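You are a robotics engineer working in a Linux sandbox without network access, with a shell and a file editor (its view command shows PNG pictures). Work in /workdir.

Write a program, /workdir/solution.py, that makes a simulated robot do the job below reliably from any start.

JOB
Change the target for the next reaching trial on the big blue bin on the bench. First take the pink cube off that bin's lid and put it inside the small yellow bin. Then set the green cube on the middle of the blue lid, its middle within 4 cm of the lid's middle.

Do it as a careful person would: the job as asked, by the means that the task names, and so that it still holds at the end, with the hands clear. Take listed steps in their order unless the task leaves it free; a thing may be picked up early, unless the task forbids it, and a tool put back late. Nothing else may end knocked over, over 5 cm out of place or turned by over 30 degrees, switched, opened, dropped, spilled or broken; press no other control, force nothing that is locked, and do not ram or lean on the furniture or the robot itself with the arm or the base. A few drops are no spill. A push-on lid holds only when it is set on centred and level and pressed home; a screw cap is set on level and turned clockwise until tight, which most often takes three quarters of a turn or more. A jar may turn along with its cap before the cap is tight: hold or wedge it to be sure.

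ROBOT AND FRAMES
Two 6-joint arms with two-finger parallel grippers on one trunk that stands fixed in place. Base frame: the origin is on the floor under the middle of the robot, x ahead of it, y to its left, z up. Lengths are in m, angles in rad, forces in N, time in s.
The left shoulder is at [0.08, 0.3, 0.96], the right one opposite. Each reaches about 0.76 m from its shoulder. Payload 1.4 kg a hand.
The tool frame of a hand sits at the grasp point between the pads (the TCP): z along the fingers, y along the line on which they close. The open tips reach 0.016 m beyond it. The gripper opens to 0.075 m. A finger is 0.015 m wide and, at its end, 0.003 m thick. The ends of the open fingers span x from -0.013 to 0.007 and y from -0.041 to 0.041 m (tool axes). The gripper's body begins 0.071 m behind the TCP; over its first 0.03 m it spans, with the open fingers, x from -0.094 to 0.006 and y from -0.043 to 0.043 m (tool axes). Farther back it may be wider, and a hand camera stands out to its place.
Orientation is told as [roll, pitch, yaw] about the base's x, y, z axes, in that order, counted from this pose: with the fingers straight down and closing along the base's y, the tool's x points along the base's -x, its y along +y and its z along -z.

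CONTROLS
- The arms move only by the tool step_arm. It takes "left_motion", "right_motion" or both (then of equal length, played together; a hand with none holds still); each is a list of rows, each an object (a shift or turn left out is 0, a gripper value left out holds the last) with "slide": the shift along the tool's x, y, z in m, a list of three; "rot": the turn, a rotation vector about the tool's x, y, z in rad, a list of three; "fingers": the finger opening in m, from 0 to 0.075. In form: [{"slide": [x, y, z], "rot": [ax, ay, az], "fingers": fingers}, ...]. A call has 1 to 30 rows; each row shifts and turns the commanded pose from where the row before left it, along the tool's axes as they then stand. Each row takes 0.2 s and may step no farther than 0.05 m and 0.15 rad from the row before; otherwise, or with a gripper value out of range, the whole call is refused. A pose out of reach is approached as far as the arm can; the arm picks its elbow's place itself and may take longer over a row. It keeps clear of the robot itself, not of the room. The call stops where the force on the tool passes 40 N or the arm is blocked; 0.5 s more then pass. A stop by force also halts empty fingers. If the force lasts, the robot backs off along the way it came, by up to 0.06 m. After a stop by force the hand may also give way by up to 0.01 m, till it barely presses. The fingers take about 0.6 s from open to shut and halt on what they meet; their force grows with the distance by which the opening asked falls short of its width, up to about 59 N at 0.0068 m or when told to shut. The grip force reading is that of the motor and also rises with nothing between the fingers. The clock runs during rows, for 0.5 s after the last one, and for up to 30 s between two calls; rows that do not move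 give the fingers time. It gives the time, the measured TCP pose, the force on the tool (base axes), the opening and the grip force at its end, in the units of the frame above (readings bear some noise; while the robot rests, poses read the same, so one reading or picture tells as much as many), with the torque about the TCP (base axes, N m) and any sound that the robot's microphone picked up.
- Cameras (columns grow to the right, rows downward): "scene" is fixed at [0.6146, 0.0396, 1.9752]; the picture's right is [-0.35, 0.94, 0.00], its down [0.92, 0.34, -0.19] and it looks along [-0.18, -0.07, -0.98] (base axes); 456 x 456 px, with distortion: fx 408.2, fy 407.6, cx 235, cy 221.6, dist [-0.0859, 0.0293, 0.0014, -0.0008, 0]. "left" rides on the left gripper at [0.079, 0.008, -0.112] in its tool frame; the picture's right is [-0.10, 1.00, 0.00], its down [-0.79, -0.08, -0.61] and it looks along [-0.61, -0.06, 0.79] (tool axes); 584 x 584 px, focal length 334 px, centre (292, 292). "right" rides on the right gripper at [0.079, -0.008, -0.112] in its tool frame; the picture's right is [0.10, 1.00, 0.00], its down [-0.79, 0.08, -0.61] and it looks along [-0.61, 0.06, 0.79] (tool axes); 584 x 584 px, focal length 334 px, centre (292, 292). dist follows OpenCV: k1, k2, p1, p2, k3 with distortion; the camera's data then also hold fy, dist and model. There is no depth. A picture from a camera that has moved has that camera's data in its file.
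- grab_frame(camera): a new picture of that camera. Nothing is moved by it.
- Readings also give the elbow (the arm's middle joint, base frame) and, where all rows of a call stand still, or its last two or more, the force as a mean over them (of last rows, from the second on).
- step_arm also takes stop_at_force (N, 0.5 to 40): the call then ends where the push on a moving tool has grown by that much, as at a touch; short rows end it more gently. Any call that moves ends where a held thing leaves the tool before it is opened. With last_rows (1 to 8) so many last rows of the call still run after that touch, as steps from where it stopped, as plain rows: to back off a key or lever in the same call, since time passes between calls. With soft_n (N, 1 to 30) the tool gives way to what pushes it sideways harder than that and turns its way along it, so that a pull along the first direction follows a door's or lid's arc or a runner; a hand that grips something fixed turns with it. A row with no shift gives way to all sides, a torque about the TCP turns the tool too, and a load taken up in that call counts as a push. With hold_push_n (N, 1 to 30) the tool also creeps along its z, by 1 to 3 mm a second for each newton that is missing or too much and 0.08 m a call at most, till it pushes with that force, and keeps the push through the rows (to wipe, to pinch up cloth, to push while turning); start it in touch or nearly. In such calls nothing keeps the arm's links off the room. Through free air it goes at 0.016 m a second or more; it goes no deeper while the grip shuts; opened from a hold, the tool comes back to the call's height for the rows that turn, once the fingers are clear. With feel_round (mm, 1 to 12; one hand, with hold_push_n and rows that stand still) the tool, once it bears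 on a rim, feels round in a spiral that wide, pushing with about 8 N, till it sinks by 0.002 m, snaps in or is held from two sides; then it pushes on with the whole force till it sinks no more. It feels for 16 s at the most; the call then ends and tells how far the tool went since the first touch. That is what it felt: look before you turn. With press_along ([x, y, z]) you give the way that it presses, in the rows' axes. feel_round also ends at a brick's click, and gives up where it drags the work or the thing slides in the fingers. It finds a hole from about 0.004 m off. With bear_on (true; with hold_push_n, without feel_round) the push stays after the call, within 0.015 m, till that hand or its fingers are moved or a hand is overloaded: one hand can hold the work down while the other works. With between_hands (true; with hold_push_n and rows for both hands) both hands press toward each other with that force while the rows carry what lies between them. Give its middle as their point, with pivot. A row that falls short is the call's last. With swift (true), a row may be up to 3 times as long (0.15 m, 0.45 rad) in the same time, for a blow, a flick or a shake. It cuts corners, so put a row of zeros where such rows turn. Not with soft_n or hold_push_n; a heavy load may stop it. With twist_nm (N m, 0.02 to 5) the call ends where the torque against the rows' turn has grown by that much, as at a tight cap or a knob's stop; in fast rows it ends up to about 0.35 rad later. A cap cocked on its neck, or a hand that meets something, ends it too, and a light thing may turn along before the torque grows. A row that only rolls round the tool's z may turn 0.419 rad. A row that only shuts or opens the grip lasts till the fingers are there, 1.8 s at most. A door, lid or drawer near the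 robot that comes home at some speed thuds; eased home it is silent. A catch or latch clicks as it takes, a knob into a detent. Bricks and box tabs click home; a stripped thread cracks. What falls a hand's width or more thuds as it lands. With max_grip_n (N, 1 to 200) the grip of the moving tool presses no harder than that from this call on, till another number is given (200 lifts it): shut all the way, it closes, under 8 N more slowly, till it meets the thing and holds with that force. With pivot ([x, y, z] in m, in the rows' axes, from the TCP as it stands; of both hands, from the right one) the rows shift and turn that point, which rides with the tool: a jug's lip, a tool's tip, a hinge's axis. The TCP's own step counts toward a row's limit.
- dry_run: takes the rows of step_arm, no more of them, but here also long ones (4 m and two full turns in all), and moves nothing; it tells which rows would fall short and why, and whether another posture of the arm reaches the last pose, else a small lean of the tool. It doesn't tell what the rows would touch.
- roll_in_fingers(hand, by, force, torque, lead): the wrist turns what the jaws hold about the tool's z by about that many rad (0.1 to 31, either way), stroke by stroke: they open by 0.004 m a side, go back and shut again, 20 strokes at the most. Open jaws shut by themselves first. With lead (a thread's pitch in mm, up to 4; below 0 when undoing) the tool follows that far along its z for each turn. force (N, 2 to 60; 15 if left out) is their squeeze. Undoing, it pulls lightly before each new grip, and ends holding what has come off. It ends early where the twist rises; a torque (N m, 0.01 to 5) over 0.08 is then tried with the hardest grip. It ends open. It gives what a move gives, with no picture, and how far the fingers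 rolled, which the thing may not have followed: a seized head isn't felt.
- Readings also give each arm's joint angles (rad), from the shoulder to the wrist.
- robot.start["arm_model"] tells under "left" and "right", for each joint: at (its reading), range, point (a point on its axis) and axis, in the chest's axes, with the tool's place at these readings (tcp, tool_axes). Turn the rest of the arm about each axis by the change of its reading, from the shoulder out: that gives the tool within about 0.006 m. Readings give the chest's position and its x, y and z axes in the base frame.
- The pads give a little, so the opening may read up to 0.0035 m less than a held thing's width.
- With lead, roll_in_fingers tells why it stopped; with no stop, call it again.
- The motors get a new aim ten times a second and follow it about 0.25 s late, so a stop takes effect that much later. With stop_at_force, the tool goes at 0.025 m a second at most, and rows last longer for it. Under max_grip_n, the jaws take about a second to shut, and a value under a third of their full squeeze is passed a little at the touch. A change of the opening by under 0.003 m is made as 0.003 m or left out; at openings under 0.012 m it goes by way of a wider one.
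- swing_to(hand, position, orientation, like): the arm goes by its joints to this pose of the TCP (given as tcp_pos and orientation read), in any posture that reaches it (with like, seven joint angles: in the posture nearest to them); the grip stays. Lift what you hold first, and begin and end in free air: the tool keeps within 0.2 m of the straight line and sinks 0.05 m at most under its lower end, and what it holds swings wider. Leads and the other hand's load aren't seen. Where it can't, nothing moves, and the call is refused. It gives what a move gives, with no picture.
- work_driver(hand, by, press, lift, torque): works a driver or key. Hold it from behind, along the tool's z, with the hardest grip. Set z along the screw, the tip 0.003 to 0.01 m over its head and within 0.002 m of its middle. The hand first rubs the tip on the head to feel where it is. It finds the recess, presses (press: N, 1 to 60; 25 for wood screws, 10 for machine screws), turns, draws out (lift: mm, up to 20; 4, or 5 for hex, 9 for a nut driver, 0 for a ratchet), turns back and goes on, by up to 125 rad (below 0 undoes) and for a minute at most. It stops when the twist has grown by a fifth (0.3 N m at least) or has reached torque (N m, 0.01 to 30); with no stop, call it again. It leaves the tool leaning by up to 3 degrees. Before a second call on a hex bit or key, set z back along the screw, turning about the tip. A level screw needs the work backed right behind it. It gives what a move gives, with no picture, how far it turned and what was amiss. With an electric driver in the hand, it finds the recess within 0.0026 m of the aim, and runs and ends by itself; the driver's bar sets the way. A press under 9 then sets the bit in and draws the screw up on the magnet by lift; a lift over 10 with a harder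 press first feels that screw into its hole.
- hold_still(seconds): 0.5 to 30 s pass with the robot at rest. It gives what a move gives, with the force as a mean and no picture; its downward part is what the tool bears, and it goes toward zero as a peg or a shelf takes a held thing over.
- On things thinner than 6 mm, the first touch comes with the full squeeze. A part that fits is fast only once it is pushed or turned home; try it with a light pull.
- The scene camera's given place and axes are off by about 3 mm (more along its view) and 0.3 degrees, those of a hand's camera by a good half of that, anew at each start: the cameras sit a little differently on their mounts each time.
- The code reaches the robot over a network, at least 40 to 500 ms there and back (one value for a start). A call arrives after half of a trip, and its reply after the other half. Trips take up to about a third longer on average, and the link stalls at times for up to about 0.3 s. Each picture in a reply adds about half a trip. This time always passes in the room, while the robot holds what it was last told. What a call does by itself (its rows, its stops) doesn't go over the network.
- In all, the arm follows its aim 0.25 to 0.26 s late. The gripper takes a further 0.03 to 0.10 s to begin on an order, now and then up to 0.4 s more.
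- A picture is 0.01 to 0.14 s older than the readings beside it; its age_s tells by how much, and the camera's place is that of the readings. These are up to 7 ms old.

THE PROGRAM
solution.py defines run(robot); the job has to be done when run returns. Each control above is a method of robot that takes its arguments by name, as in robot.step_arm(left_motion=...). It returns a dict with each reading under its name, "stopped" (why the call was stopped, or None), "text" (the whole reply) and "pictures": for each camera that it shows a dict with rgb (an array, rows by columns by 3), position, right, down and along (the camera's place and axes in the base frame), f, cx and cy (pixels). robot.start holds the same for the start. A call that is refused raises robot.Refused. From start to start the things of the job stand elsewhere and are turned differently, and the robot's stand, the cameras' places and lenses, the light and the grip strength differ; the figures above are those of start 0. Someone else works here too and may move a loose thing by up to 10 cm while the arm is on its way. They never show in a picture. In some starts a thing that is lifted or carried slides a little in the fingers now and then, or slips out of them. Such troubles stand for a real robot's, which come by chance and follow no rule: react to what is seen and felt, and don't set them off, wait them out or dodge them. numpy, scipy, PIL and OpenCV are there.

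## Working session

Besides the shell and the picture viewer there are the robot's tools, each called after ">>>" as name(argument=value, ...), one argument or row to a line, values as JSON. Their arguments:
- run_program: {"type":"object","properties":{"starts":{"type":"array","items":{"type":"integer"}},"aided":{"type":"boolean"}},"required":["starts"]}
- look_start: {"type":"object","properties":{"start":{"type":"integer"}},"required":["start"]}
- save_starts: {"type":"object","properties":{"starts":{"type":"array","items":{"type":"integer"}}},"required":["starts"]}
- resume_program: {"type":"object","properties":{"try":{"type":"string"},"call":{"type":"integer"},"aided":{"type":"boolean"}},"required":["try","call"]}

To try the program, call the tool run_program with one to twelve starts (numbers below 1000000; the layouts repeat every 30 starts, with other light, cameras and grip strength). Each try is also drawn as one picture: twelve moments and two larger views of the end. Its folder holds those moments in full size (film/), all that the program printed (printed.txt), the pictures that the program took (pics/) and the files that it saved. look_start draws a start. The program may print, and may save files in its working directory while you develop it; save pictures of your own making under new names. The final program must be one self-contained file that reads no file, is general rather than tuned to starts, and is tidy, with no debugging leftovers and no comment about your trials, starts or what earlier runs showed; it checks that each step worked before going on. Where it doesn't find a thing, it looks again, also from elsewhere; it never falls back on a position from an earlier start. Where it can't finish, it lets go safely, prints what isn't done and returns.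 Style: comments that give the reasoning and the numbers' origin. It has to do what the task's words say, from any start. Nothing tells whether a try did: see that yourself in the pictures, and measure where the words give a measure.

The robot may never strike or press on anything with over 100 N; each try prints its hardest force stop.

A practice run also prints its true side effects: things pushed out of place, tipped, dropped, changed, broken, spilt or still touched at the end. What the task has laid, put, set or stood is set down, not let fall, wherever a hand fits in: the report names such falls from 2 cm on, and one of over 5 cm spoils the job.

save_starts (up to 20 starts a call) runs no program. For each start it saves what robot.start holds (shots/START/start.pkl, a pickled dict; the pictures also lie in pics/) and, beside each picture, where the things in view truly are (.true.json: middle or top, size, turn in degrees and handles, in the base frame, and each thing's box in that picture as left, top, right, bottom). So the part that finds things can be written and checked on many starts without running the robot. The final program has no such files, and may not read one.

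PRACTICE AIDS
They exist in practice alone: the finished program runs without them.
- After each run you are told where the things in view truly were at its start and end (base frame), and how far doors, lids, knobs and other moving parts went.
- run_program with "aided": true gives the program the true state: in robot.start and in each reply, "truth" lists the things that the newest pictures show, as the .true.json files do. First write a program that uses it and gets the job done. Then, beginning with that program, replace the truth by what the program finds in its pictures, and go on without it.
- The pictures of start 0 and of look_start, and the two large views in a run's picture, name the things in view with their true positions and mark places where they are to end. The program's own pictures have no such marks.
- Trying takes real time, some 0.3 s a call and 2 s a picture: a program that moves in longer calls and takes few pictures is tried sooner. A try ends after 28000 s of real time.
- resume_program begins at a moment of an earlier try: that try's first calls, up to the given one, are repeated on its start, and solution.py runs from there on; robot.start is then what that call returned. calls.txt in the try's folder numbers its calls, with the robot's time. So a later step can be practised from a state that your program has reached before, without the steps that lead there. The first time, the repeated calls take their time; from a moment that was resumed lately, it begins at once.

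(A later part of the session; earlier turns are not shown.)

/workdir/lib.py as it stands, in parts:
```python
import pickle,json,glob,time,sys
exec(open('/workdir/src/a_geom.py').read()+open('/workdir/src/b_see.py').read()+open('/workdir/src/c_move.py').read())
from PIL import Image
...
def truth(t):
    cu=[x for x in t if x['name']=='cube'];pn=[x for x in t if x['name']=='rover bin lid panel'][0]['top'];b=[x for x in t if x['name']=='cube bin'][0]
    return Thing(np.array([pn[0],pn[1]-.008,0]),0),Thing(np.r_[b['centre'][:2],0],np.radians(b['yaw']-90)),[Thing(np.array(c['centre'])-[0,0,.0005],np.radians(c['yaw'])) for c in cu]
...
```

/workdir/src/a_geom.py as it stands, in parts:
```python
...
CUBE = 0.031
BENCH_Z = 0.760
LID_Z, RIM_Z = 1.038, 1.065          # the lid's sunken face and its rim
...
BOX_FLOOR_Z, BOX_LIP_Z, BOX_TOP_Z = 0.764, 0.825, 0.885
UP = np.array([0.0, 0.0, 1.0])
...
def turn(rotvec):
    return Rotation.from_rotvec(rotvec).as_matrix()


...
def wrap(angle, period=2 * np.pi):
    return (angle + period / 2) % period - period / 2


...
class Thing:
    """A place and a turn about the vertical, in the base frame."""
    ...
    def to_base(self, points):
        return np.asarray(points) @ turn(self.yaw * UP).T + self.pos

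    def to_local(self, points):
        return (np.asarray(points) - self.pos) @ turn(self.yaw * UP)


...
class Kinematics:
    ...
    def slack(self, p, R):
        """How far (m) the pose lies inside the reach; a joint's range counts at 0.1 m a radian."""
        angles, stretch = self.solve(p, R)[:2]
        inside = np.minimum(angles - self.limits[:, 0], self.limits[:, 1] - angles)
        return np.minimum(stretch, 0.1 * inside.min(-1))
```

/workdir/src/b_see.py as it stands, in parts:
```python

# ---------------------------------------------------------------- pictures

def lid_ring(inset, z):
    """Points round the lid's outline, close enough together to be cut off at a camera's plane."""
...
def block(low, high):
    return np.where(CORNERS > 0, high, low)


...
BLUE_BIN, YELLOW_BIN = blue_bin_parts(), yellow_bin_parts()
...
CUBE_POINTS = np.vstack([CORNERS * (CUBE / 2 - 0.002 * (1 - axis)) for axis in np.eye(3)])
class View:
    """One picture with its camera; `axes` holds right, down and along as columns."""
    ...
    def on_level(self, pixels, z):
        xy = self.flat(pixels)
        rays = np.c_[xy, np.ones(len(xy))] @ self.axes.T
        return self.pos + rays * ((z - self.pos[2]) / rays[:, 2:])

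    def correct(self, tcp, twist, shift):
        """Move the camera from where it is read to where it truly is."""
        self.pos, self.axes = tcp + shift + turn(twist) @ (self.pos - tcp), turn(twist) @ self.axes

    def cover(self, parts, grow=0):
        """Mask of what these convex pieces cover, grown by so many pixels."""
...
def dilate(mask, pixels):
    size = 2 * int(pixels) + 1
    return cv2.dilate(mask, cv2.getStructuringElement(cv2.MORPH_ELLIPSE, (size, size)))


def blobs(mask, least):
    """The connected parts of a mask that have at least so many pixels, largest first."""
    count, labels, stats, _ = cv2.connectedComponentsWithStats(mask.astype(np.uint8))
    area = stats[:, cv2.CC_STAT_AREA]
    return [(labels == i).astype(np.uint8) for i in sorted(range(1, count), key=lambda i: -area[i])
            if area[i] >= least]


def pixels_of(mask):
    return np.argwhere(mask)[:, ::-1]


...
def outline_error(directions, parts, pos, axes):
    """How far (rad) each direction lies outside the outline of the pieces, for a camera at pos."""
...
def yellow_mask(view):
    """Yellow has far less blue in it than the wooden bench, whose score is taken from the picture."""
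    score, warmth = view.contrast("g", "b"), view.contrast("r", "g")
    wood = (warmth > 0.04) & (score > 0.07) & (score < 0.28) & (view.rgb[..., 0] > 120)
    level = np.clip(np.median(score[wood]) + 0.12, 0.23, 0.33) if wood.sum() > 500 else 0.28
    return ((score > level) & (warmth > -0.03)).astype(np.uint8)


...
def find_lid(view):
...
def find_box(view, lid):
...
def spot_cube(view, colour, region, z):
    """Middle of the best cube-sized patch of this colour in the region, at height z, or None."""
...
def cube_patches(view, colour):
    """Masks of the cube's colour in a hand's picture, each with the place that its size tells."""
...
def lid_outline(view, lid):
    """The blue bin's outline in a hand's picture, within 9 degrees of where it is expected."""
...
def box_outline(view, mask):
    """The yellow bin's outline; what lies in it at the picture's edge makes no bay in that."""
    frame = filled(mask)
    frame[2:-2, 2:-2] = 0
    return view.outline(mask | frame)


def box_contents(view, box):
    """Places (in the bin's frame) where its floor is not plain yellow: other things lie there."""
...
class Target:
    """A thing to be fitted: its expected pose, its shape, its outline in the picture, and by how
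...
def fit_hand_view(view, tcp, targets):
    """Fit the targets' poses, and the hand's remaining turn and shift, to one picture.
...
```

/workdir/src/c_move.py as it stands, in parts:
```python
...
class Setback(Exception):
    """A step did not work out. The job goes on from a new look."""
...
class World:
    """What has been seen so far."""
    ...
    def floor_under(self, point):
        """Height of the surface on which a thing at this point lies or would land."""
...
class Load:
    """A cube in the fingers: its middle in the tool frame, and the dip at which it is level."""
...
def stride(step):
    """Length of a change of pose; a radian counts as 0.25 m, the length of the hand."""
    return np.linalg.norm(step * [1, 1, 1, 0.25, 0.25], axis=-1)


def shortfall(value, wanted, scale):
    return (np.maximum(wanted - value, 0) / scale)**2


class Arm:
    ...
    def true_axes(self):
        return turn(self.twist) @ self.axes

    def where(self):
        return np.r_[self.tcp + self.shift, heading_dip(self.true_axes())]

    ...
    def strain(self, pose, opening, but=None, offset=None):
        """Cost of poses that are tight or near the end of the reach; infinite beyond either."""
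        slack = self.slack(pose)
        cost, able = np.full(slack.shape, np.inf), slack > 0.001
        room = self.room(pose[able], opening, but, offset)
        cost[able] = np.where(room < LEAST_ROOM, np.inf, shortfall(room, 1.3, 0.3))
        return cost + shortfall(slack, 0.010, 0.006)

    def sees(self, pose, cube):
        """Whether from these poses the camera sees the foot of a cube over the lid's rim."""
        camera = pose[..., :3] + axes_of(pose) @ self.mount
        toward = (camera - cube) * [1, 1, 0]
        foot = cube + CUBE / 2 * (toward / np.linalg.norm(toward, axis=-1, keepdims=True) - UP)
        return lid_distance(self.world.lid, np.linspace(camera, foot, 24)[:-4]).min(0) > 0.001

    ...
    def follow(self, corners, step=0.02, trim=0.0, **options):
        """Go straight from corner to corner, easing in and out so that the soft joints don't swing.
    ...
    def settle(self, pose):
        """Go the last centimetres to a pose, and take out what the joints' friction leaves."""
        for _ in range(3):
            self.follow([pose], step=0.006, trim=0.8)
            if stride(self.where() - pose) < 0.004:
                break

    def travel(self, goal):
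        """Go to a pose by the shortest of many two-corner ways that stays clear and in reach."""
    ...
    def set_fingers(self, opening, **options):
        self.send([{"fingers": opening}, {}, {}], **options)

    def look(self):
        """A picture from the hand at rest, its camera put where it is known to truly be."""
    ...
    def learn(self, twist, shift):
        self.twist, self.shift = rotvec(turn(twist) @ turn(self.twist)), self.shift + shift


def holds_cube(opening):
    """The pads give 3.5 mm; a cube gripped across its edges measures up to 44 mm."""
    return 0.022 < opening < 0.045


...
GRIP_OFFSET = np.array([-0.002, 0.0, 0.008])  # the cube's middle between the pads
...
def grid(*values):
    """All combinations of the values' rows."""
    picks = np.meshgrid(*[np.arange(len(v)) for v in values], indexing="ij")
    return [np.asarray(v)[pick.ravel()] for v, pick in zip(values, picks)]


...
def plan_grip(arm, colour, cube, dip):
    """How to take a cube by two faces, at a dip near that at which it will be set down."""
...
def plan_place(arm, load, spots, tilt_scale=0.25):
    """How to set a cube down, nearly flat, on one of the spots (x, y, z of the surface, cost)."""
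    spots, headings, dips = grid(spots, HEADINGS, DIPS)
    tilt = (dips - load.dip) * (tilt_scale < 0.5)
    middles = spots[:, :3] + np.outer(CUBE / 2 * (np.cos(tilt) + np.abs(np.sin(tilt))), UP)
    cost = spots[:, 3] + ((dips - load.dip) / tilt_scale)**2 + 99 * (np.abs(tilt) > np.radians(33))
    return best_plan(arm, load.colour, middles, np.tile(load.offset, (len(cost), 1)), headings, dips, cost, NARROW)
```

```bash
cd /workdir && cat > src/d_job.py <<'E'


# ---------------------------------------------------------------- the job

GRIP_FORCE = 12.0    # N: ample for a cube of a few grams, and gentle on it
MIDDLE_WITHIN = 0.027  # the 4 cm asked for, less what the scene camera may be off by
STEEP = np.radians(60)

# For the left arm (mirrored for the right): out of the scene camera's way, and places higher
# than the lid from which to look over the lid and down at the bench.
PARK = np.array([0.27, 0.45, 1.12, np.radians(30), STEEP])
LOOKOUTS = np.array([[0.36, 0.22, 1.14, np.radians(-25), np.radians(58)],
                     [0.36, 0.05, 1.14, np.radians(-25), np.radians(56)],
                     [0.29, 0.30, 1.08, np.radians(0), np.radians(72)],
                     [0.44, 0.30, 1.10, np.radians(0), np.radians(66)],
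                     [0.30, 0.36, 1.08, np.radians(25), np.radians(70)]])


class Job:
    def __init__(self, robot):
        self.robot, self.world = robot, World()
        self.arms = [Arm(robot, side, self.world) for side in ("left", "right")]
        self.left_to_do = ["pink", "green"]
        self.scene = None

    # ---- finding things

    def park(self):
        for arm in self.arms:
            goal = PARK * [1, arm.sign, 1, arm.sign, 1]
            if stride(arm.where() - goal) > 0.03:
                arm.travel(goal)

    def read_scene(self, picture):
        """Find both bins in the fixed camera's picture; tell whether it showed them."""
        self.scene = View(picture)
        lid = find_lid(self.scene)
        self.world.lid = lid or self.world.lid
        box = find_box(self.scene, self.world.lid) if self.world.lid else None
        if box is not None:
            # From above, the two ends look much alike. The hand's camera tells them apart later.
            self.world.box = Thing(box.pos, wrap(box.yaw, np.pi))
        return lid is not None and box is not None

    def survey(self):
        self.park()
        for _ in range(3):
            if self.read_scene(self.robot.grab_frame(camera="scene")["pictures"]["scene"]):
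                break
        if self.world.lid is None and not any(self.sight_lid_afresh(*seen) for seen in self.look_around()):
            raise Setback("The blue bin is not to be seen.")
        if self.world.box is None and not any(self.sight_box(*seen) for seen in self.look_around()):
            raise Setback("The yellow bin is not to be seen.")

    def look_around(self):
        for arm in self.arms:
            for lookout in LOOKOUTS:
                pose = lookout * [1, arm.sign, 1, arm.sign, 1]
                if np.isfinite(arm.strain(pose[None], arm.opening)[0]):
                    arm.travel(pose)
                    yield arm, arm.look()
            self.park()

    def spot(self, colour):
        """Look for a cube in the scene picture: on the lid, then near where it last was."""
        view, world = self.scene, self.world
        places = [(view.cover([world.lid.to_base(lid_ring(0.035, LID_Z + CUBE / 2))]), LID_Z)]
        last = world.cubes.get(colour)
        if last is not None:
            # A cube that has fallen rolls a hand's width or two.
            around = block([-0.25, -0.25, 0], [0.25, 0.25, 0]) + np.r_[last.pos[:2], BENCH_Z]
            near = view.cover([around]) > view.hidden
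            if colour == "green":  # a pale green cube of the yellow bin's own would be mistaken for it
                near &= view.cover([world.box.to_base(part) for part in YELLOW_BIN], 3) == 0
            places.append((near, BENCH_Z))
        for region, z in places:
            middle = spot_cube(view, colour, region, z + CUBE / 2)
            if middle is not None:
                middle[2] = world.floor_under(middle) + CUBE / 2
                return Thing(middle, last.yaw if last else world.lid.yaw)
        return None

    def locate(self, colour):
        cube = self.spot(colour)
        if cube is not None:
            self.world.cubes[colour] = cube
        elif not any(self.sight_cube(*seen, colour, 1.0) for seen in self.look_around()):
            raise Setback(f"The {colour} cube is not to be seen.")

    def sight_lid_afresh(self, arm, view):
        return False

    def sight_lid(self, arm, view, cube=None):
        """Learn the hand's error from the blue bin's outline, and from a cube if one is given."""
        view.hidden = dilate(view.hidden, 2)
        lid = Target(self.world.lid, BLUE_BIN, lid_outline(view, self.world.lid), (0.005, 0.005, 1e-4, 0.005))
        targets = [lid] + ([cube] if cube else [])
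        twist, shift = fit_hand_view(view, arm.where()[:3], targets)
        fits = cube.share > 0.7 and (lid.share > 0.6 or len(lid.outline) < 30) if cube else lid.share > 0.6
        if fits:
            arm.learn(twist, shift)
        return fits

    def sight_cube(self, arm, view, colour, within):
        """Measure a cube that lies within so much of where it is expected; tell whether it did."""
        world = self.world
        last = world.cubes.get(colour)
        expected = last.pos if last else world.lid.pos + LID_Z * UP
        for mask, middle in sorted(cube_patches(view, colour), key=lambda p: np.linalg.norm(p[1] - expected)):
            rest = np.r_[middle[:2], world.floor_under(middle) + CUBE / 2]
            # Size tells distance only roughly: to a tenth or so.
            if (np.linalg.norm(rest - expected) > within or colour == "green" and self.in_box(rest)
                    or abs(middle[2] - rest[2]) > 0.015 + 0.12 * np.linalg.norm(middle - view.pos)):
                continue
            outline = view.outline(mask)
            view.hidden |= dilate(mask, 5)
            yaws = (last.yaw if last else 0.0) + np.radians([0, 15, -15, 30, -30, 45])
            yaw = min(yaws, key=lambda yaw: np.abs(outline_error(
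                outline, [Thing(middle, yaw).to_base(CUBE_POINTS)], view.pos, view.axes)).sum())
            cube = Target(Thing(rest, yaw), [CUBE_POINTS], outline, (0.05, 0.05, 0.001, 0.3))
            if self.sight_lid(arm, view, cube):
                world.cubes[colour] = cube.thing
                return True
        return False

    def sight_box(self, arm, view):
        """Measure the yellow bin and what lies in it; tell whether it was seen."""
        world = self.world
        for mask in blobs(yellow_mask(view) > view.hidden, 3000)[:2]:
            outline = box_outline(view, mask)
            middle = np.median(view.on_level(pixels_of(mask)[::20], BOX_LIP_Z), axis=0) * [1, 1, 0]
            yaw = world.box.yaw if world.box else 0.0
            guesses = [world.box] if world.box else []
            guesses += [Thing(middle - turn((yaw + by) * UP) @ [short, 0, 0], yaw + by)
                        for by in (0, 0.5, -0.5, np.pi, np.pi / 2, -np.pi / 2) for short in (0, 0.05)]
            for guess in guesses:
                box = Target(guess, YELLOW_BIN, outline, (0.04, 0.04, 1e-4, 0.2))
                twist, shift = fit_hand_view(view, arm.where()[:3], [box])
                if box.share > 0.75 and len(outline) > 80 and np.linalg.norm(twist) < 0.12:
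                    view.correct(arm.where()[:3], twist, shift)
                    arm.learn(twist, shift)
                    world.box = box.thing
                    contents = box_contents(view, box.thing)
                    world.contents = contents if len(contents) else world.contents
                    return True
        return False

    # ---- where the cubes go: rows of x, y, z of the surface, and a cost

    def in_box(self, point):
        return self.world.floor_under(point) == BOX_FLOOR_Z

    def is_home(self, colour):
        middle = self.world.cubes[colour].pos
        if colour == "pink":
            return self.in_box(middle)
        return middle[2] > LID_Z and np.linalg.norm((middle - self.world.lid.pos)[:2]) < MIDDLE_WITHIN

    def free(self, colour, points, costs):
        """Those spots that leave a cube's width and a finger's to other cubes."""
        others = [cube.pos for name, cube in self.world.cubes.items() if name != colour]
        others = np.vstack([self.world.box.to_base(self.world.contents), *others, np.zeros(3)])
        gap = cKDTree(others).query(points + CUBE / 2 * UP)[0]
        return np.c_[points, costs + shortfall(gap, 0.05, 0.008)]

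    def home_spots(self, colour):
        if colour == "pink":
            x, y = grid(np.arange(-0.06, 0.07, 0.015), [-0.012, 0, 0.012])
            floor = np.c_[x, y, np.full(len(x), BOX_FLOOR_Z)]
            return self.free(colour, self.world.box.to_base(floor), ((x - 0.04) / 0.06)**2 + (y / 0.02)**2)
        # The middle, or a little short of it where the arm is at full stretch.
        short = np.array([0, 0.006, 0.012])
        return self.free(colour, self.world.lid.pos + np.outer(short, [-1, 0, 0]) + LID_Z * UP, (short / 0.008)**2)

    def spots_near(self, colour, middle):
        x, y = grid(*[[-0.02, 0, 0.02]] * 2)
        points = middle + np.c_[x, y, np.full(9, -CUBE / 2)]
        return self.free(colour, points, (x**2 + y**2) / 0.02**2)

    def choose(self, colour):
        """The arm, its grip, and the spot for a relay (None where it can take the cube home itself)."""
        cube, lid = self.world.cubes[colour], self.world.lid
        homes = {arm: plan_place(arm, Load(colour, GRIP_OFFSET, STEEP), self.home_spots(colour), 0.6)
                 for arm in self.arms}
        taker = min(self.arms, key=lambda arm: homes[arm].cost)
        if np.isinf(homes[taker].cost):
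            raise Setback(f"No arm reaches the {colour} cube's place.")
        helper, = [arm for arm in self.arms if arm is not taker]
        dip = homes[taker].pose[4]
        direct = plan_grip(taker, colour, cube, min(dip, STEEP))
        options = [(direct.cost, taker, direct, None)]
        if direct.cost > 3:
            # The other arm brings the cube to the near part of the lid, where both reach it well.
            grip = plan_grip(helper, colour, cube, STEEP)
            for x, y in itertools.product([-0.11, -0.085], [0.07, 0.12, 0.17, 0.21]):
                spot = self.free(colour, lid.pos[None] + [x, taker.sign * y, LID_Z], 0)
                down = plan_place(helper, Load(colour, GRIP_OFFSET, grip.pose[4]), spot) if grip.cost < 99 else grip
                if down.cost < 12:
                    again = plan_grip(taker, colour, Thing(down.cube, down.pose[3]), min(dip, STEEP))
                    options.append((max(grip.cost, down.cost + again.cost) + 1, helper, grip, spot))
        cost, arm, grip, spot = min(options, key=lambda option: option[0])
        if np.isinf(cost):
            raise Setback(f"No arm reaches the {colour} cube.")
        return arm, grip, spot

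    # ---- picking up and setting down

    def pick(self, arm, colour, plan):
        world, dip = self.world, plan.pose[4]
        spotted = world.cubes[colour].pos
        for attempt in range(4):
            if abs(arm.opening - plan.opening) > 0.004:
                arm.set_fingers(plan.opening)
            arm.travel(plan.standoff)
            if not self.sight_cube(arm, arm.look(), colour, 0.15):
                raise Setback(f"The hand doesn't see the {colour} cube where it was.")
            miss = (world.cubes[colour].pos - spotted) * [1, 1, 0]
            if attempt == 0 and np.linalg.norm(miss) < 0.025:
                # The scene camera knows the cube's place on the lid better: the miss is the hand's.
                arm.learn(np.zeros(3), -0.8 * miss)
                world.cubes[colour].pos -= 0.8 * miss
            plan = plan_grip(arm, colour, world.cubes[colour], dip)
            if np.isinf(plan.cost):
                raise Setback(f"The {arm.side} arm can't reach the {colour} cube.")
            if stride(arm.where() - plan.standoff) < 0.03 and abs(arm.opening - plan.opening) < 0.004:
                break
        else:
            raise Setback(f"The {colour} cube doesn't stay where it is seen.")
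        self.close_in(arm, colour, plan)
        middle = world.cubes[colour].pos
        offset = arm.true_axes().T @ (middle - arm.where()[:3]) * [1, 0, 1]
        arm.set_fingers(0.0, max_grip_n=GRIP_FORCE)
        if not holds_cube(arm.opening):
            self.let_go(arm, plan)
            raise Setback(f"The fingers missed the {colour} cube.")
        arm.load = Load(colour, offset, arm.where()[4])
        arm.follow([plan.standoff], step=0.01)

    def close_in(self, arm, colour, plan):
        """Bring the open fingers round the cube, looking again halfway and there."""
        def pose(share):
            moved = np.r_[self.world.cubes[colour].pos - plan.cube, 0, 0]
            return plan.pose + moved + share * (plan.standoff - plan.pose)

        def look_again():
            if arm.sees(arm.where(), self.world.cubes[colour].pos) and not self.sight_cube(arm, arm.look(), colour, 0.02):
                arm.follow([pose(1)], step=0.01)
                raise Setback(f"The {colour} cube is no longer between the fingers.")
        arm.follow([pose(0.035 / np.linalg.norm((plan.standoff - plan.pose)[:3]))], step=0.008, trim=0.5)
        look_again()
        arm.settle(pose(0))
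        look_again()
        if stride(arm.where() - pose(0)) > 0.005:
            arm.settle(pose(0))

    def let_go(self, arm, plan):
        arm.load = None
        arm.set_fingers(plan.opening)
        arm.follow([plan.standoff], step=0.01)

    def place(self, arm, spots):
        """Set the held cube down on one of the spots that the function `spots` gives."""
        load = arm.load
        for attempt in range(5):
            plan = plan_place(arm, load, spots())
            if np.isinf(plan.cost):
                raise Setback(f"The {arm.side} arm can't set the {load.colour} cube down there.")
            if attempt > 0 and stride(arm.where() - plan.standoff) < 0.035:
                break
            arm.travel(plan.standoff)
            if not self.in_box(plan.cube):
                self.sight_lid(arm, arm.look())
            elif not self.sight_box(arm, arm.look()) and not any(self.sight_box(*seen) for seen in self.look_around()):
                raise Setback("The hand doesn't see the yellow bin.")
        length = np.linalg.norm((plan.standoff - plan.pose)[:3])
        if self.in_box(plan.cube):
            local, yaw = self.world.box.to_local(plan.cube), self.world.box.yaw
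            arm.follow([plan.standoff, plan.pose + 0.6 * (plan.standoff - plan.pose)], step=0.012, trim=0.5)
            self.sight_box(arm, arm.look())
            if np.linalg.norm(self.world.box.to_base(local) - plan.cube) > 0.015 or abs(self.world.box.yaw - yaw) > 0.1:
                arm.follow([plan.standoff], step=0.012)
                return self.place(arm, spots)
            plan.pose[:3] += self.world.box.to_base(local) - plan.cube
        arm.follow([plan.pose + 0.025 / length * (plan.standoff - plan.pose)], step=0.01, trim=0.5)
        arm.settle(plan.pose)
        self.world.cubes[load.colour] = Thing(plan.cube, plan.pose[3])
        self.let_go(arm, plan)

    def carry(self, colour):
        arm, grip, relay = self.choose(colour)
        self.pick(arm, colour, grip)
        self.place(arm, lambda: self.home_spots(colour) if relay is None else relay)

    def put_back(self):
        """After a setback, whatever is still held goes back to where it was taken from."""
        for arm in self.arms:
            if arm.load:
                colour = arm.load.colour
                self.place(arm, lambda: self.spots_near(colour, self.world.cubes[colour].pos))

    def step(self):
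        """Look, and make the next move that the job needs; tell whether it is done."""
        self.put_back()
        self.survey()
        self.left_to_do = ["pink", "green"]
        for colour in ("green", "pink"):
            cube = self.spot(colour)
            if cube is not None:
                self.world.cubes[colour] = cube
        for colour in ("pink", "green"):
            self.locate(colour)
            if not self.is_home(colour):
                self.carry(colour)
                return False
            self.left_to_do.remove(colour)
        self.park()
        return True


def run(robot):
    job = Job(robot)
    job.read_scene(robot.start["pictures"]["scene"])
    for _ in range(12):
        try:
            if job.step():
                print("Done: the pink cube is in the yellow bin and the green one on the middle of the lid.")
                return
        except (Setback, robot.Refused) as why:
            print(why)
    print("Not done:", job.left_to_do)
E
cat > src/z_dev.py <<'E'


# ======== development logging only
import pickle, traceback, time as _time
_run = run
def run(robot):
    np.set_printoptions(precision=1, suppress=True, linewidth=200)
    T = open('trace.txt', 'w'); LOG = []; st = {'t': 0, 'n': 0, 'truth': robot.start.get('truth')}
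    def say(*a): print('%6.1f #%d' % (st['t'], st['n']), *a, file=T, flush=True)
    def q(p): return '[%.0f %.0f %.0f h%.0f d%.0f]' % (*(p[:3] * 1e3), *np.degrees(p[3:]))
    class Rb:
        Refused = robot.Refused; start = robot.start
        def __getattr__(s, name):
            def f(**k):
                r = getattr(robot, name)(**k); st['n'] += 1
                st['t'] = r.get('time', st['t'])
                if r.get('truth'): st['truth'] = r['truth']
                if name == 'grab_frame':
                    c = k['camera']; LOG.append(dict(cam=c, pic=r['pictures'][c], truth=r.get('truth'), reading=st.get('last'), t=st['t'], n=st['n']))
                    say('PIC', len(LOG) - 1, c)
                else:
                    st['last'] = {a: b for a, b in r.items() if a not in ('truth', 'pictures')}
                    extra = [l for l in r['text'].split('\n') if not l.startswith(('time', 'left', 'right', 'chest', 'truth'))]
                    if r['stopped'] or extra: say('  !!', r['stopped'], str(extra)[:300])
                return r
            return f
    def hook(cls, name, after):
        old = getattr(cls, name)
        def f(self, *a, **k):
            try: r = old(self, *a, **k)
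            except Setback as e:
                say(name, 'SETBACK', e); raise
            after(self, r, *a, **k); return r
        setattr(cls, name, f)
    def tr(colour):
        t = st['truth']
        if not t: return ''
        w = J[0].world.cubes.get(colour)
        c = [x for x in t if x['name'] == 'cube']
        if not c or w is None: return ''
        c = min(c, key=lambda x: np.linalg.norm(np.array(x['centre']) - w.pos))
        return 'vs truth %s yaw %.0f' % ((w.pos - c['centre']) * 1e3, np.degrees(wrap(w.yaw - np.radians(c['yaw']), np.pi / 2)))
    def fol(a, r, corners, **k):
        g = corners[-1]; e = a.where() - g; L = st['last']
        say(a.side, 'go', *[q(c) for c in corners], 'err', e[:3] * 1e3, np.degrees(e[3:]), 'F', np.array(L[a.side + '_force']), 'op %.1f' % (a.opening * 1e3), 'sl %.0f' % (a.slack(g) * 1e3))
    hook(Arm, 'follow', fol)
    hook(Arm, 'set_fingers', lambda a, r, o, **k: say(a.side, 'fingers', o, '-> %.1f' % (a.opening * 1e3), st['last'][a.side + '_finger_force']))
    def lk(a, r):
        LOG[-1].update(twist=a.twist, shift=a.shift, load=a.load and vars(a.load), world=pickle.dumps({k: (vars(v) if isinstance(v, Thing) else {c: vars(x) for c, x in v.items()} if isinstance(v, dict) else v) for k, v in vars(a.world).items()}))
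    hook(Arm, 'look', lk)
    hook(Arm, 'learn', lambda a, r, t, s: say('   learn', np.degrees(t), s * 1e3, '=>', np.degrees(a.twist), a.shift * 1e3))
    _fit = fit_hand_view
    def fit(view, tcp, targets):
        r = _fit(view, tcp, targets); say('   fit', *['%.2f/%d' % (t.share, len(t.outline)) for t in targets], np.degrees(r[0]), r[1] * 1e3); return r
    globals()['fit_hand_view'] = fit
    hook(Job, 'sight_cube', lambda j, r, a, v, c, w: say('   cube', c, r, *((j.world.cubes[c].pos * 1e3, '%.0f' % np.degrees(j.world.cubes[c].yaw), 'in tool', a.true_axes().T @ (j.world.cubes[c].pos - a.where()[:3]) * 1e3, tr(c)) if r else ())))
    hook(Job, 'sight_box', lambda j, r, a, v: say('   box', r, *((j.world.box.pos * 1e3, '%.0f' % np.degrees(j.world.box.yaw), len(j.world.contents)) if r else ())))
    hook(Job, 'read_scene', lambda j, r, p: say('scene', r, *[(np.round(t.pos[:2] * 1e3).tolist(), round(np.degrees(t.yaw))) for t in (j.world.lid, j.world.box) if t]))
    hook(Job, 'locate', lambda j, r, c: say('located', c, j.world.cubes[c].pos * 1e3, tr(c)))
    hook(Job, 'choose', lambda j, r, c: say('CHOOSE', c, r[0].side, 'cost %.1f' % r[1].cost, q(r[1].pose), 'relay', None if r[2] is None else r[2][0] * 1e3))
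    hook(Job, 'pick', lambda j, r, a, c, p: say('PICKED', c, a.load.offset * 1e3))
    hook(Job, 'place', lambda j, r, a, s: say('PLACED'))
    J = []
    _init = Job.__init__
    def init(j, r): _init(j, r); J.append(j)
    Job.__init__ = init
    try: _run(Rb())
    except Exception:
        traceback.print_exc(file=T); print(traceback.format_exc()[-600:])
    say('END cpu %.0f' % _time.process_time())
    pickle.dump(LOG, open('log.pkl', 'wb'))
E
cat > build.sh <<'E'
#!/bin/bash
cd /workdir
cat src/a_geom.py src/b_see.py src/c_move.py src/d_job.py > solution.py
[ "$1" = dev ] && cat src/z_dev.py >> solution.py
python -c "import ast;ast.parse(open('/workdir/solution.py').read())"; wc -l solution.py
E
chmod +x build.sh; sed -i "s#+open('/workdir/src/c_move.py').read())#+open('/workdir/src/c_move.py').read()+open('/workdir/src/d_job.py').read())#" lib.py; ./build.sh dev
cat > t19.py <<'E'
from lib import *
class Rb: pass
E=[];seen=set()
for s in range(90):
    d,t=load(s);L,B,C=truth(t);r=Rb();r.start=d;j=Job(r);ok=j.read_scene(d['pictures']['scene']);w=j.world
    if w.box is None: w.box=B;print(s,'no box')
    e=[]
    for c,T in zip(('pink','green'),C):
        w.cubes[c]=j.spot(c)
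        e+=list(((w.cubes[c].pos-w.lid.pos)-(T.pos-L.pos))[:2]*1e3) if w.cubes[c] else [99,99]
    E.append(e)
    if np.abs(e).max()>7: print(s,np.array(e))
    k=tuple(L.pos[:2].round(2).tolist())
    if k not in seen:
        seen.add(k);t0=time.time();a,g,sp=j.choose('pink');print(s,k,a.side,'%.1f'%g.cost,np.degrees(g.pose[3:]),None if sp is None else (sp[0,:3]-w.lid.pos)*1e3,'%.1f s'%(time.time()-t0),'lid yaw %.0f'%np.degrees(w.lid.yaw))
print(np.mean(E,0),np.std(E,0))
E
python t19.py
```

```text
1208 solution.py
0 (0.61, -0.25) right 1.0 [ 0. 48.] [ -85.  210. 1038.] 4.5 s lid yaw 0
1 (0.66, -0.2) right 9.0 [ 0. 36.] [-110.   70. 1038.] 3.8 s lid yaw 0
2 (0.56, -0.25) right 0.5 [ 0. 54.] [-110.  210. 1038.] 5.5 s lid yaw -180
3 (0.61, -0.2) right 1.9 [ 5. 46.] [-110.  120. 1038.] 5.1 s lid yaw -179
4 (0.56, -0.15) left 0.8 [ 0. 50.] None 1.9 s lid yaw 0
7 no box
11 (0.61, -0.15) left 2.5 [-5. 46.] None 1.6 s lid yaw -179
20 (0.56, -0.2) right 0.7 [ 0. 52.] [-110.  170. 1038.] 4.7 s lid yaw 0
25 (0.66, -0.25) right 4.2 [ 5. 42.] [-110.  170. 1038.] 3.8 s lid yaw 180
46 [99.  99.  -5.9 -1.7]
52 no box
[ 1.1  3.8 -2.   1.1] [10.6 10.2  1.6  2.1]
```

>>> run_program(
  starts=[4,1],
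  aided=true,
)

```text
start 4: the program ran to its end; ended at 305 s after 137 calls; force stops 2, the hardest at 42 N; side effects: bench bin was pushed out of place; picture: runs/008_start4/film.png
truly, at the start (base frame, m): cube middle [0.5, 0.02, 1.054], turned 0.0 degrees; cube bin middle [0.485, 0.331, 0.822], turned 98.0 degrees; cube middle [0.47, -0.2, 1.054], turned 0.0 degrees; rover bin lid panel top [0.56, -0.142, 1.035], turned 0.0 degrees; cube middle [0.43, 0.293, 0.779], turned -162.0 degrees; cube middle [0.421, 0.352, 0.779], turned -151.0 degrees; cube middle [0.489, 0.301, 0.779], turned 176.0 degrees; rover bin lid middle [0.56, -0.15, 1.049], turned 0.0 degrees
truly, at the end (base frame, m): cube middle [0.558, 0.338, 0.779], turned 16.0 degrees; cube bin middle [0.477, 0.327, 0.822], turned 97.0 degrees; cube middle [0.495, -0.082, 1.05], turned 28.0 degrees; rover bin lid panel top [0.495, -0.077, 1.035], turned 13.0 degrees; cube middle [0.415, 0.349, 0.779], turned -152.0 degrees; rover bin lid middle [0.497, -0.084, 1.049], turned 13.0 degrees
The left arm was stopped: stopped in row 4 (left hand): the force on the tool passed its limit at 42 N (the readings are from after the stop); the commanded pose is now the measured one
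The pink cube doesn't stay where it is seen.
The right arm was stopped: stopped in row 1 (right hand): the force on the tool passed its limit at 40 N (the readings are from after the stop); the commanded pose is now the measured one
Done: the pink cube is in the yellow bin and the green one on the middle of the lid.

start 1: the program ran to its end; ended at 273 s after 171 calls; force stops 0; side effects: none; picture: runs/008_start1/film.png
truly, at the start (base frame, m): cube middle [0.6, -0.03, 1.054], turned 0.0 degrees; cube bin middle [0.597, 0.317, 0.822], turned 113.0 degrees; cube middle [0.57, -0.25, 1.054], turned 0.0 degrees; rover bin lid panel top [0.66, -0.192, 1.035], turned 0.0 degrees; cube middle [0.53, 0.321, 0.779], turned -136.0 degrees; cube middle [0.554, 0.266, 0.779], turned -147.0 degrees; cube middle [0.609, 0.289, 0.779], turned -169.0 degrees; rover bin middle [0.66, -0.2, 0.91], turned 0.0 degrees; rover bin lid middle [0.66, -0.2, 1.049], turned 0.0 degrees
truly, at the end (base frame, m): cube middle [0.679, 0.34, 0.779], turned 97.0 degrees; cube bin middle [0.597, 0.317, 0.822], turned 113.0 degrees; cube middle [0.662, -0.198, 1.05], turned 11.0 degrees; rover bin lid panel top [0.66, -0.192, 1.035], turned 0.0 degrees; cube middle [0.53, 0.321, 0.779], turned -136.0 degrees
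Done: the pink cube is in the yellow bin and the green one on the middle of the lid.
```

```bash
cd /workdir && cut -c1-230 runs/008_start4/trace.txt | head -150
```

```text
   0.0 #0 scene True ([554.0, -153.0], 0) ([472.0, 330.0], 8)
   4.8 #1 left go [306 303 1033 h0 d78] [297 340 1055 h8 d71] [270 450 1120 h30 d60] err [ 0.2 -0.2 -1.5] [ 0.1 -0.1] F [-0.7 -1.7 -3. ] op 74.9 sl 17
   8.5 #2 right go [237 -463 1034 h-0 d78] [245 -460 1056 h-8 d71] [270 -450 1120 h-30 d60] err [-0.4  0.2 -3.8] [0.1 1. ] F [-0.7 -0.9 -2.4] op 74.9 sl 17
   8.5 #3 PIC 0 scene
   8.5 #3 scene True ([554.0, -153.0], -180) ([472.0, 331.0], 7)
   8.5 #3 located pink [ 495.    21.4 1053.5] vs truth [-5.   1.4 -0.5] yaw 0
   8.5 #3 CHOOSE pink left cost 0.9 [491 21 1061 h0 d50] relay None
  12.4 #4 left fingers 0.066 -> 66.1 0.0
  18.7 #5 left go [317 343 1119 h23 d56] [456 21 1122 h0 d44] err [-1.   1.4  3.1] [ 0.  -0.3] F [-1.2  2.3 -1.6] op 66.1 sl 9
  18.7 #6 PIC 1 left
  18.7 #6    fit 0.88/179 1.00/125 [ 1.2 -1.2 -0.9] [-0.4 -0.1 -6. ]
  18.7 #6    learn [ 1.2 -1.2 -0.9] [-0.4 -0.1 -6. ] => [ 1.2 -1.2 -0.9] [-0.4 -0.1 -6. ]
  18.7 #6    cube pink True [ 492.8   21.6 1053.7] -179 in tool [22.2 -1.2 71.7] vs truth [-7.2  1.6 -0.3] yaw 1
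  18.7 #6    learn [0. 0. 0.] [ 1.8 -0.2 -0. ] => [ 1.2 -1.2 -0.9] [ 1.4 -0.3 -6. ]
  21.1 #7 left go [468 21 1092 h0 d45] err [-0.4 -0.9 -0.2] [-0.  -0.2] F [ 1.1 -1.7  2.6] op 66.1 sl 15
  21.1 #8 PIC 2 left
  21.1 #8    fit 0.94/155 1.00/128 [ 0.2 -0.  -0.6] [ 0.1 -0.8  0.1]
  21.1 #8    learn [ 0.2 -0.  -0.6] [ 0.1 -0.8  0.1] => [ 1.4 -1.2 -1.5] [ 1.5 -1.1 -6. ]
  21.1 #8    cube pink True [ 495.7   22.6 1053.3] -180 in tool [ 7.   2.6 47. ] vs truth [-4.3  2.6 -0.7] yaw 0
  23.7 #9 left go [486 23 1061 h0 d48] err [-0.8  0.7  3.4] [-0.  -0.1] F [-2.   1.2 -0.9] op 66.1 sl 16
  23.7 #10 PIC 3 left
  23.7 #10    fit 0.89/146 1.00/141 [ 0.2  0.5 -0.2] [0.1 1.5 3.7]
  23.7 #10    learn [ 0.2  0.5 -0.2] [0.1 1.5 3.7] => [ 1.6 -0.6 -1.7] [ 1.6  0.5 -2.3]
  23.7 #10    cube pink True [ 500.3   23.  1054.1] -180 in tool [-1.8 -1.7 20.3] vs truth [0.3 3.  0.1] yaw -0
  25.4 #11 left go [491 23 1062 h0 d48] err [-1.3 -0.3 -0.6] [-0.1  0.3] F [-3.9  3.7 -2.4] op 66.1 sl 17
  29.0 #12 left fingers 0.0 -> 30.4 14.6
  31.6 #13 left go [450 21 1122 h0 d42] err [ 1.5  0.1 -4.2] [-0.1  0.6] F [ 4.4 -3.7  4.2] op 30.4 sl 16
  31.6 #13 PICKED pink [-3.4  0.  12.4]
  38.5 #14 left go [456 208 1098 h3 d58] [459 332 973 h5 d68] err [-0.3 -0.6  4.4] [-0.  -0.6] F [-2.4 -0.5  0.7] op 30.4 sl 56
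  38.5 #15 PIC 4 left
  38.5 #15    fit 0.79/197 [-1.5 -0.4  0. ] [0.2 0.  1.2]
  38.5 #15    learn [-1.5 -0.4  0. ] [0.2 0.  1.2] => [ 0.2 -1.1 -1.7] [ 1.8  0.5 -1.1]
  38.5 #15    box True [438.6 325.8  -0. ] 7 20
  42.4 #16 left go [357 316 986 h5 d78] err [ 3.6  0.6 -2.5] [-0.2 -0.1] F [3.  1.  1.1] op 30.4 sl 36
  42.4 #17 PIC 5 left
  42.4 #17    fit 0.63/175 [ 0.5 -0.6 -0. ] [-0.3 -0.  -0.9]
  42.4 #17    fit 0.31/175 [0.7 0.5 0. ] [-0.   0.1  0.5]
  42.4 #17    fit 0.26/175 [-0.4 -0.6  0. ] [ 0.2  0.1 -0.6]
  42.4 #17    fit 0.63/175 [ 0.4 -0.4  0.7] [-0.5 -0.  -0.6]
  42.4 #17    fit 0.30/175 [-0.7 -1.2  0.6] [ 0.3  0.  -0.9]
  42.4 #17    fit 0.19/175 [-0.3 -1.2 -0.3] [ 0.3 -0.   3.3]
  42.4 #17    fit 0.14/175 [ 0.1 -0.8 -0.2] [0.1 0.  1.3]
  42.4 #17    fit 0.30/175 [0.9 0.7 0. ] [-0.1  0.   0.6]
  42.4 #17    fit 0.63/175 [ 0.5 -0.6  0. ] [-0.2  0.  -0.9]
  42.4 #17    fit 0.32/175 [0.  0.  0.1] [-0.3  0.1  5.3]
  42.4 #17    fit 0.30/175 [-0.  -0.5 -0.1] [-0.3  0.   0.2]
  42.4 #17    fit 0.31/175 [ 0.2 -0.   0. ] [-0.3 -0.   6. ]
  42.4 #17    fit 0.10/175 [-0.3  0.2  0.1] [0.1 0.1 0.2]
  42.4 #17    box False
  47.4 #18 left go [360 278 1046 h-7 d70] [360 220 1140 h-25 d58] err [-0.2  1.5 -0.6] [ 0.6 -0.2] F [-1.3  0.9 -3.5] op 30.4 sl 12
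  47.4 #19 PIC 6 left
  47.4 #19    fit 0.96/137 [0.2 0.2 0.2] [-0.3 -0.  -0.1]
  47.4 #19    learn [0.2 0.2 0.2] [-0.3 -0.  -0.1] => [ 0.4 -0.9 -1.6] [ 1.5  0.5 -1.1]
  47.4 #19    box True [493.6 330.3  -0. ] 8 20
  52.5 #20 left go [412 318 986 h10 d78] err [-1.7 -2.2  0.9] [-0.6  0.3] F [-3.1 -1.4 -0.5] op 30.4 sl 32
  52.5 #21 PIC 7 left
  52.5 #21    fit 0.66/174 [ 0.2 -0.9 -0. ] [ 0.  -0.  -0.4]
  52.5 #21    fit 0.46/174 [-0.5 -1.  -0. ] [ 0.3  0.1 -0.1]
  52.5 #21    fit 0.47/174 [-0.5 -0.7 -0. ] [ 0.1  0.1 -0.1]
  52.5 #21    fit 0.67/174 [ 0.2 -0.7  0.7] [-0.4 -0.  -0.4]
  52.5 #21    fit 0.47/174 [-0.8 -0.7  0.6] [ 0.1 -0.  -0.2]
  52.5 #21    fit 0.46/174 [-0.3 -1.1 -0.7] [ 0.3  0.1 -0. ]
  52.5 #21    fit 0.46/174 [-0.2 -0.7 -0.7] [ 0.1  0.2 -0.1]
  52.5 #21    fit 0.34/174 [-0.3 -0.1 -0. ] [ 0.2  0.1 -0.2]
  52.5 #21    fit 0.66/174 [ 0.3 -0.8  0. ] [-0.1  0.  -0.4]
  52.5 #21    fit 0.20/174 [ 0.2 -0.   0. ] [-0.2  0.   4.2]
  52.5 #21    fit 0.34/174 [-0.8  0.8 -0. ] [-0.1 -0.1  3.9]
  52.5 #21    fit 0.32/174 [0.1 0.5 0. ] [-0.2 -0.1  4.6]
  52.5 #21    fit 0.32/174 [0.7 0.6 0.1] [-0.2  0.2  3.8]
  52.5 #21    box False
  57.6 #22 left go [360 220 1140 h-25 d58] err [ 2.1  1.9 -3.6] [0.6 0.7] F [ 3.2 -0.7  2.5] op 30.4 sl 13
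  57.6 #23 PIC 8 left
  57.6 #23    fit 0.97/141 [-0.  -0.5  0. ] [-0.  -0.  -0.9]
  57.6 #23    learn [-0.  -0.5  0. ] [-0.  -0.  -0.9] => [ 0.4 -1.5 -1.6] [ 1.5  0.5 -2.1]
  57.6 #23    box True [498.4 331.   -0. ] 8 2
  63.6 #24 left go [485 333 972 h5 d66] err [-2.3 -1.7  0.6] [-0.5  0.1] F [-4.1 -2.1 -1.8] op 30.4 sl 56
  63.6 #25 PIC 9 left
  63.6 #25    fit 0.80/194 [-1.6  0.   0. ] [0.2 0.  0.8]
  63.6 #25    learn [-1.6  0.   0. ] [0.2 0.  0.8] => [-1.2 -1.5 -1.5] [ 1.7  0.5 -1.3]
  63.6 #25    box True [461.2 325.9  -0. ] 7 8
  67.5 #26 left go [496 335 981 h25 d60] err [-0.8  0.9 -5.5] [-0.1  1. ] F [ 3.3 -0.7  0.9] op 30.4 sl 63
  67.5 #27 PIC 10 left
  67.5 #27    fit 0.89/178 [ 0.8  0.4 -0. ] [-0.2 -0.   0.9]
  67.5 #27    learn [ 0.8  0.4 -0. ] [-0.2 -0.   0.9] => [-0.5 -1.  -1.5] [ 1.5  0.5 -0.4]
  67.5 #27    box True [497.  329.8  -0. ] 8 3
  70.5 #28 left go [496 335 981 h25 d60] [502 337 905 h25 d60] err [ 1.3 -1.2  7.6] [ 0.3 -1.1] F [ 0.5 -0.1  1.3] op 30.4 sl 93
  70.5 #29 PIC 11 left
  70.5 #29    fit 0.65/174 [1.7 0.4 0. ] [0.3 0.  0.7]
  70.5 #29    fit 0.65/174 [1.8 0.4 0. ] [0.2 0.1 0.7]
  70.5 #29    fit 0.66/174 [1.7 0.4 0. ] [-0.   0.   0.7]
  70.5 #29    fit 0.57/174 [ 2.7 -0.5  0.6] [0.2 0.  1.2]
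  70.5 #29    fit 0.65/174 [1.6 0.4 0.7] [ 0.  -0.1  0.7]
  70.5 #29    fit 0.66/174 [ 1.8  0.4 -0.6] [0.2 0.1 0.6]
  70.5 #29    fit 0.66/174 [ 1.8  0.4 -0.7] [-0.   0.1  0.6]
  70.5 #29    fit 0.58/174 [0.7 0.4 0. ] [0. 0. 1.]
  70.5 #29    fit 0.57/174 [-0.2  0.1  0. ] [0.1 0.  1.5]
  70.5 #29    fit 0.45/174 [2.3 2.  0. ] [-0.1 -0.2  2.7]
  70.5 #29    fit 0.03/174 [-0.5 -0.3  0. ] [-0.1 -0.2  2.7]
  70.5 #29    fit 0.23/174 [ 1.6  1.8 -0. ] [-0.1 -0.  10.6]
  70.5 #29    fit 0.11/174 [ 1.  -0.  -0.2] [-0.2  0.1  1.6]
  70.5 #29    box False
  74.9 #30 left go [509 341 816 h25 d60] err [ 1.6 -1.7 11.9] [-0.1 -0.2] F [ 2.7 -0.4  6.6] op 30.4 sl 123
  77.1 #31 left go [511 342 791 h25 d60] err [-0.7 -7.6 28.4] [-1.2  1.1] F [-1.9 -0.7 21.9] op 30.4 sl 124
  79.1 #32 left go [511 342 791 h25 d60] err [-3.6 -9.1 17.2] [-1.5  3.1] F [-4.2  0.1 35.4] op 30.4 sl 124
  80.4 #33   !! stopped in row 4 (left hand): the force on the tool passed its limit at 42 N (the readings are from after the stop); the commanded pose is now the measured one ['stops so far: 1, the hardest at 42 N', 'stopped in r
  80.4 #33 follow SETBACK The left arm was stopped: stopped in row 4 (left hand): the force on the tool passed its limit at 42 N (the readings are from after the stop); the commanded pose is now the measured one
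  80.4 #33 place SETBACK The left arm was stopped: stopped in row 4 (left hand): the force on the tool passed its limit at 42 N (the readings are from after the stop); the commanded pose is now the measured one
  87.7 #34   !! None ['stops so far: 1, the hardest at 42 N']
  88.5 #35   !! None ['stops so far: 1, the hardest at 42 N']
  88.5 #35 left go [462 238 1102 h2 d61] [451 151 1102 h-19 d55] [465 52 1122 h-40 d50] err [ -2.1  -1.9 -20.9] [1.3 0.5] F [-4.4  4.  -3.8] op 30.4 sl 9
  88.5 #36 PIC 12 left
  88.5 #36    fit 0.82/98 [ 3.  -0.   0.4] [0.3 0.1 2.1]
  88.5 #36    learn [ 3.  -0.   0.4] [0.3 0.1 2.1] => [ 2.5 -1.  -1.2] [1.7 0.6 1.7]
  91.1 #37   !! None ['stops so far: 1, the hardest at 42 N']
  91.1 #37 left go [459 42 1122 h-25 d50] err [  2.7  -5.1 -26.9] [ 0.4 -0. ] F [ 1.8 -1.1  1.6] op 30.4 sl 17
  91.1 #38 PIC 13 left
  91.1 #38    fit 0.83/119 [ 2.2 -1.9 -0.9] [ 0.2 -0.2  9.8]
  91.1 #38    learn [ 2.2 -1.9 -0.9] [ 0.2 -0.2  9.8] => [ 4.7 -2.9 -2.1] [ 1.9  0.4 11.5]
  94.0 #39   !! None ['stops so far: 1, the hardest at 42 N']
  94.0 #39 left go [464 46 1116 h-34 d50] [465 52 1122 h-40 d50] err [-1.8 -1.7  3.3] [ 0.3 -0.9] F [ 2.8 -1.9  3.4] op 30.4 sl 24
  94.0 #40 PIC 14 left
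  94.0 #40    fit 0.74/115 [-1.5  2.6 -0.2] [-0.3 -0.1 -2.9]
  94.0 #40    learn [-1.5  2.6 -0.2] [-0.3 -0.1 -2.9] => [ 3.1 -0.4 -2.4] [1.6 0.3 8.6]
  97.0 #41   !! None ['stops so far: 1, the hardest at 42 N']
  97.0 #41 left go [468 55 1123 h-46 d50] [471 58 1122 h-50 d50] err [-4.1 -1.2  6.9] [ 0.4 -1.1] F [-4.   1.  -3.8] op 30.4 sl 21
  97.0 #42 PIC 15 left
  97.0 #42    fit 0.78/119 [-0.1 -0.2 -2.4] [-0.4  0.1 -0.1]
  97.0 #42    learn [-0.1 -0.2 -2.4] [-0.4  0.1 -0.1] => [ 3.  -0.7 -4.7] [1.2 0.4 8.6]
  99.4 #43   !! None ['stops so far: 1, the hardest at 42 N']
  99.4 #43 left go [465 52 1122 h-40 d50] err [-0.4  0.8  1.3] [-0.1 -0.1] F [ 4.  -1.4  3.4] op 30.4 sl 25
  99.4 #44 PIC 16 left
  99.4 #44    fit 0.73/112 [0.3 0.4 0.1] [0.  0.  0.1]
  99.4 #44    learn [0.3 0.4 0.1] [0.  0.  0.1] => [ 3.2 -0.3 -4.7] [1.2 0.4 8.6]
 101.5 #45   !! None ['stops so far: 1, the hardest at 42 N']
 101.5 #45 left go [483 38 1083 h-40 d50] err [-1.  -0.9 13.1] [ 0.2 -1.8] F [ 1.6 -0.8  3.7] op 30.4 sl 39
 103.7 #46   !! None ['stops so far: 1, the hardest at 42 N']
 103.7 #46 left go [492 30 1062 h-40 d50] err [ 1.5 -0.3 32.2] [-0.2 -5. ] F [-1.6  1.2  7.3] op 30.4 sl 44
 105.9 #47   !! None ['stops so far: 1, the hardest at 42 N']
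 105.9 #47 left go [492 30 1062 h-40 d50] err [ 8.  -4.5 29.3] [-0.2 -5.7] F [-7.3  4.6  9.8] op 30.4 sl 44
 108.6 #48   !! None ['stops so far: 1, the hardest at 42 N']
 108.6 #48 left go [492 30 1062 h-40 d50] err [13.3 -9.8 19. ] [-1.  -5.9] F [-2.5  0.6 12.5] op 30.8 sl 44
 110.0 #49   !! None ['stops so far: 1, the hardest at 42 N']
 110.0 #49 left fingers 0.048 -> 47.6 0.0
 112.4 #50   !! None ['stops so far: 1, the hardest at 42 N']
 112.4 #50 left go [465 52 1122 h-40 d50] err [  2.4 -11.7 -41.6] [-1.1  7.1] F [-3.2  0.1 -2. ] op 47.6 sl 27
 112.4 #50 PLACED
 117.9 #51   !! None ['stops so far: 1, the hardest at 42 N']
 118.7 #52   !! None ['stops so far: 1, the hardest at 42 N']
 118.7 #52 left go [443 56 1100 h-41 d57] [397 152 1100 h-23 d58] [270 450 1120 h30 d60] err [  34.8 -116.4    9.5] [-20.5   6.3] F [ 1.8 -1.6  0. ] op 47.9 sl 17
 118.7 #53 PIC 17 scene
```

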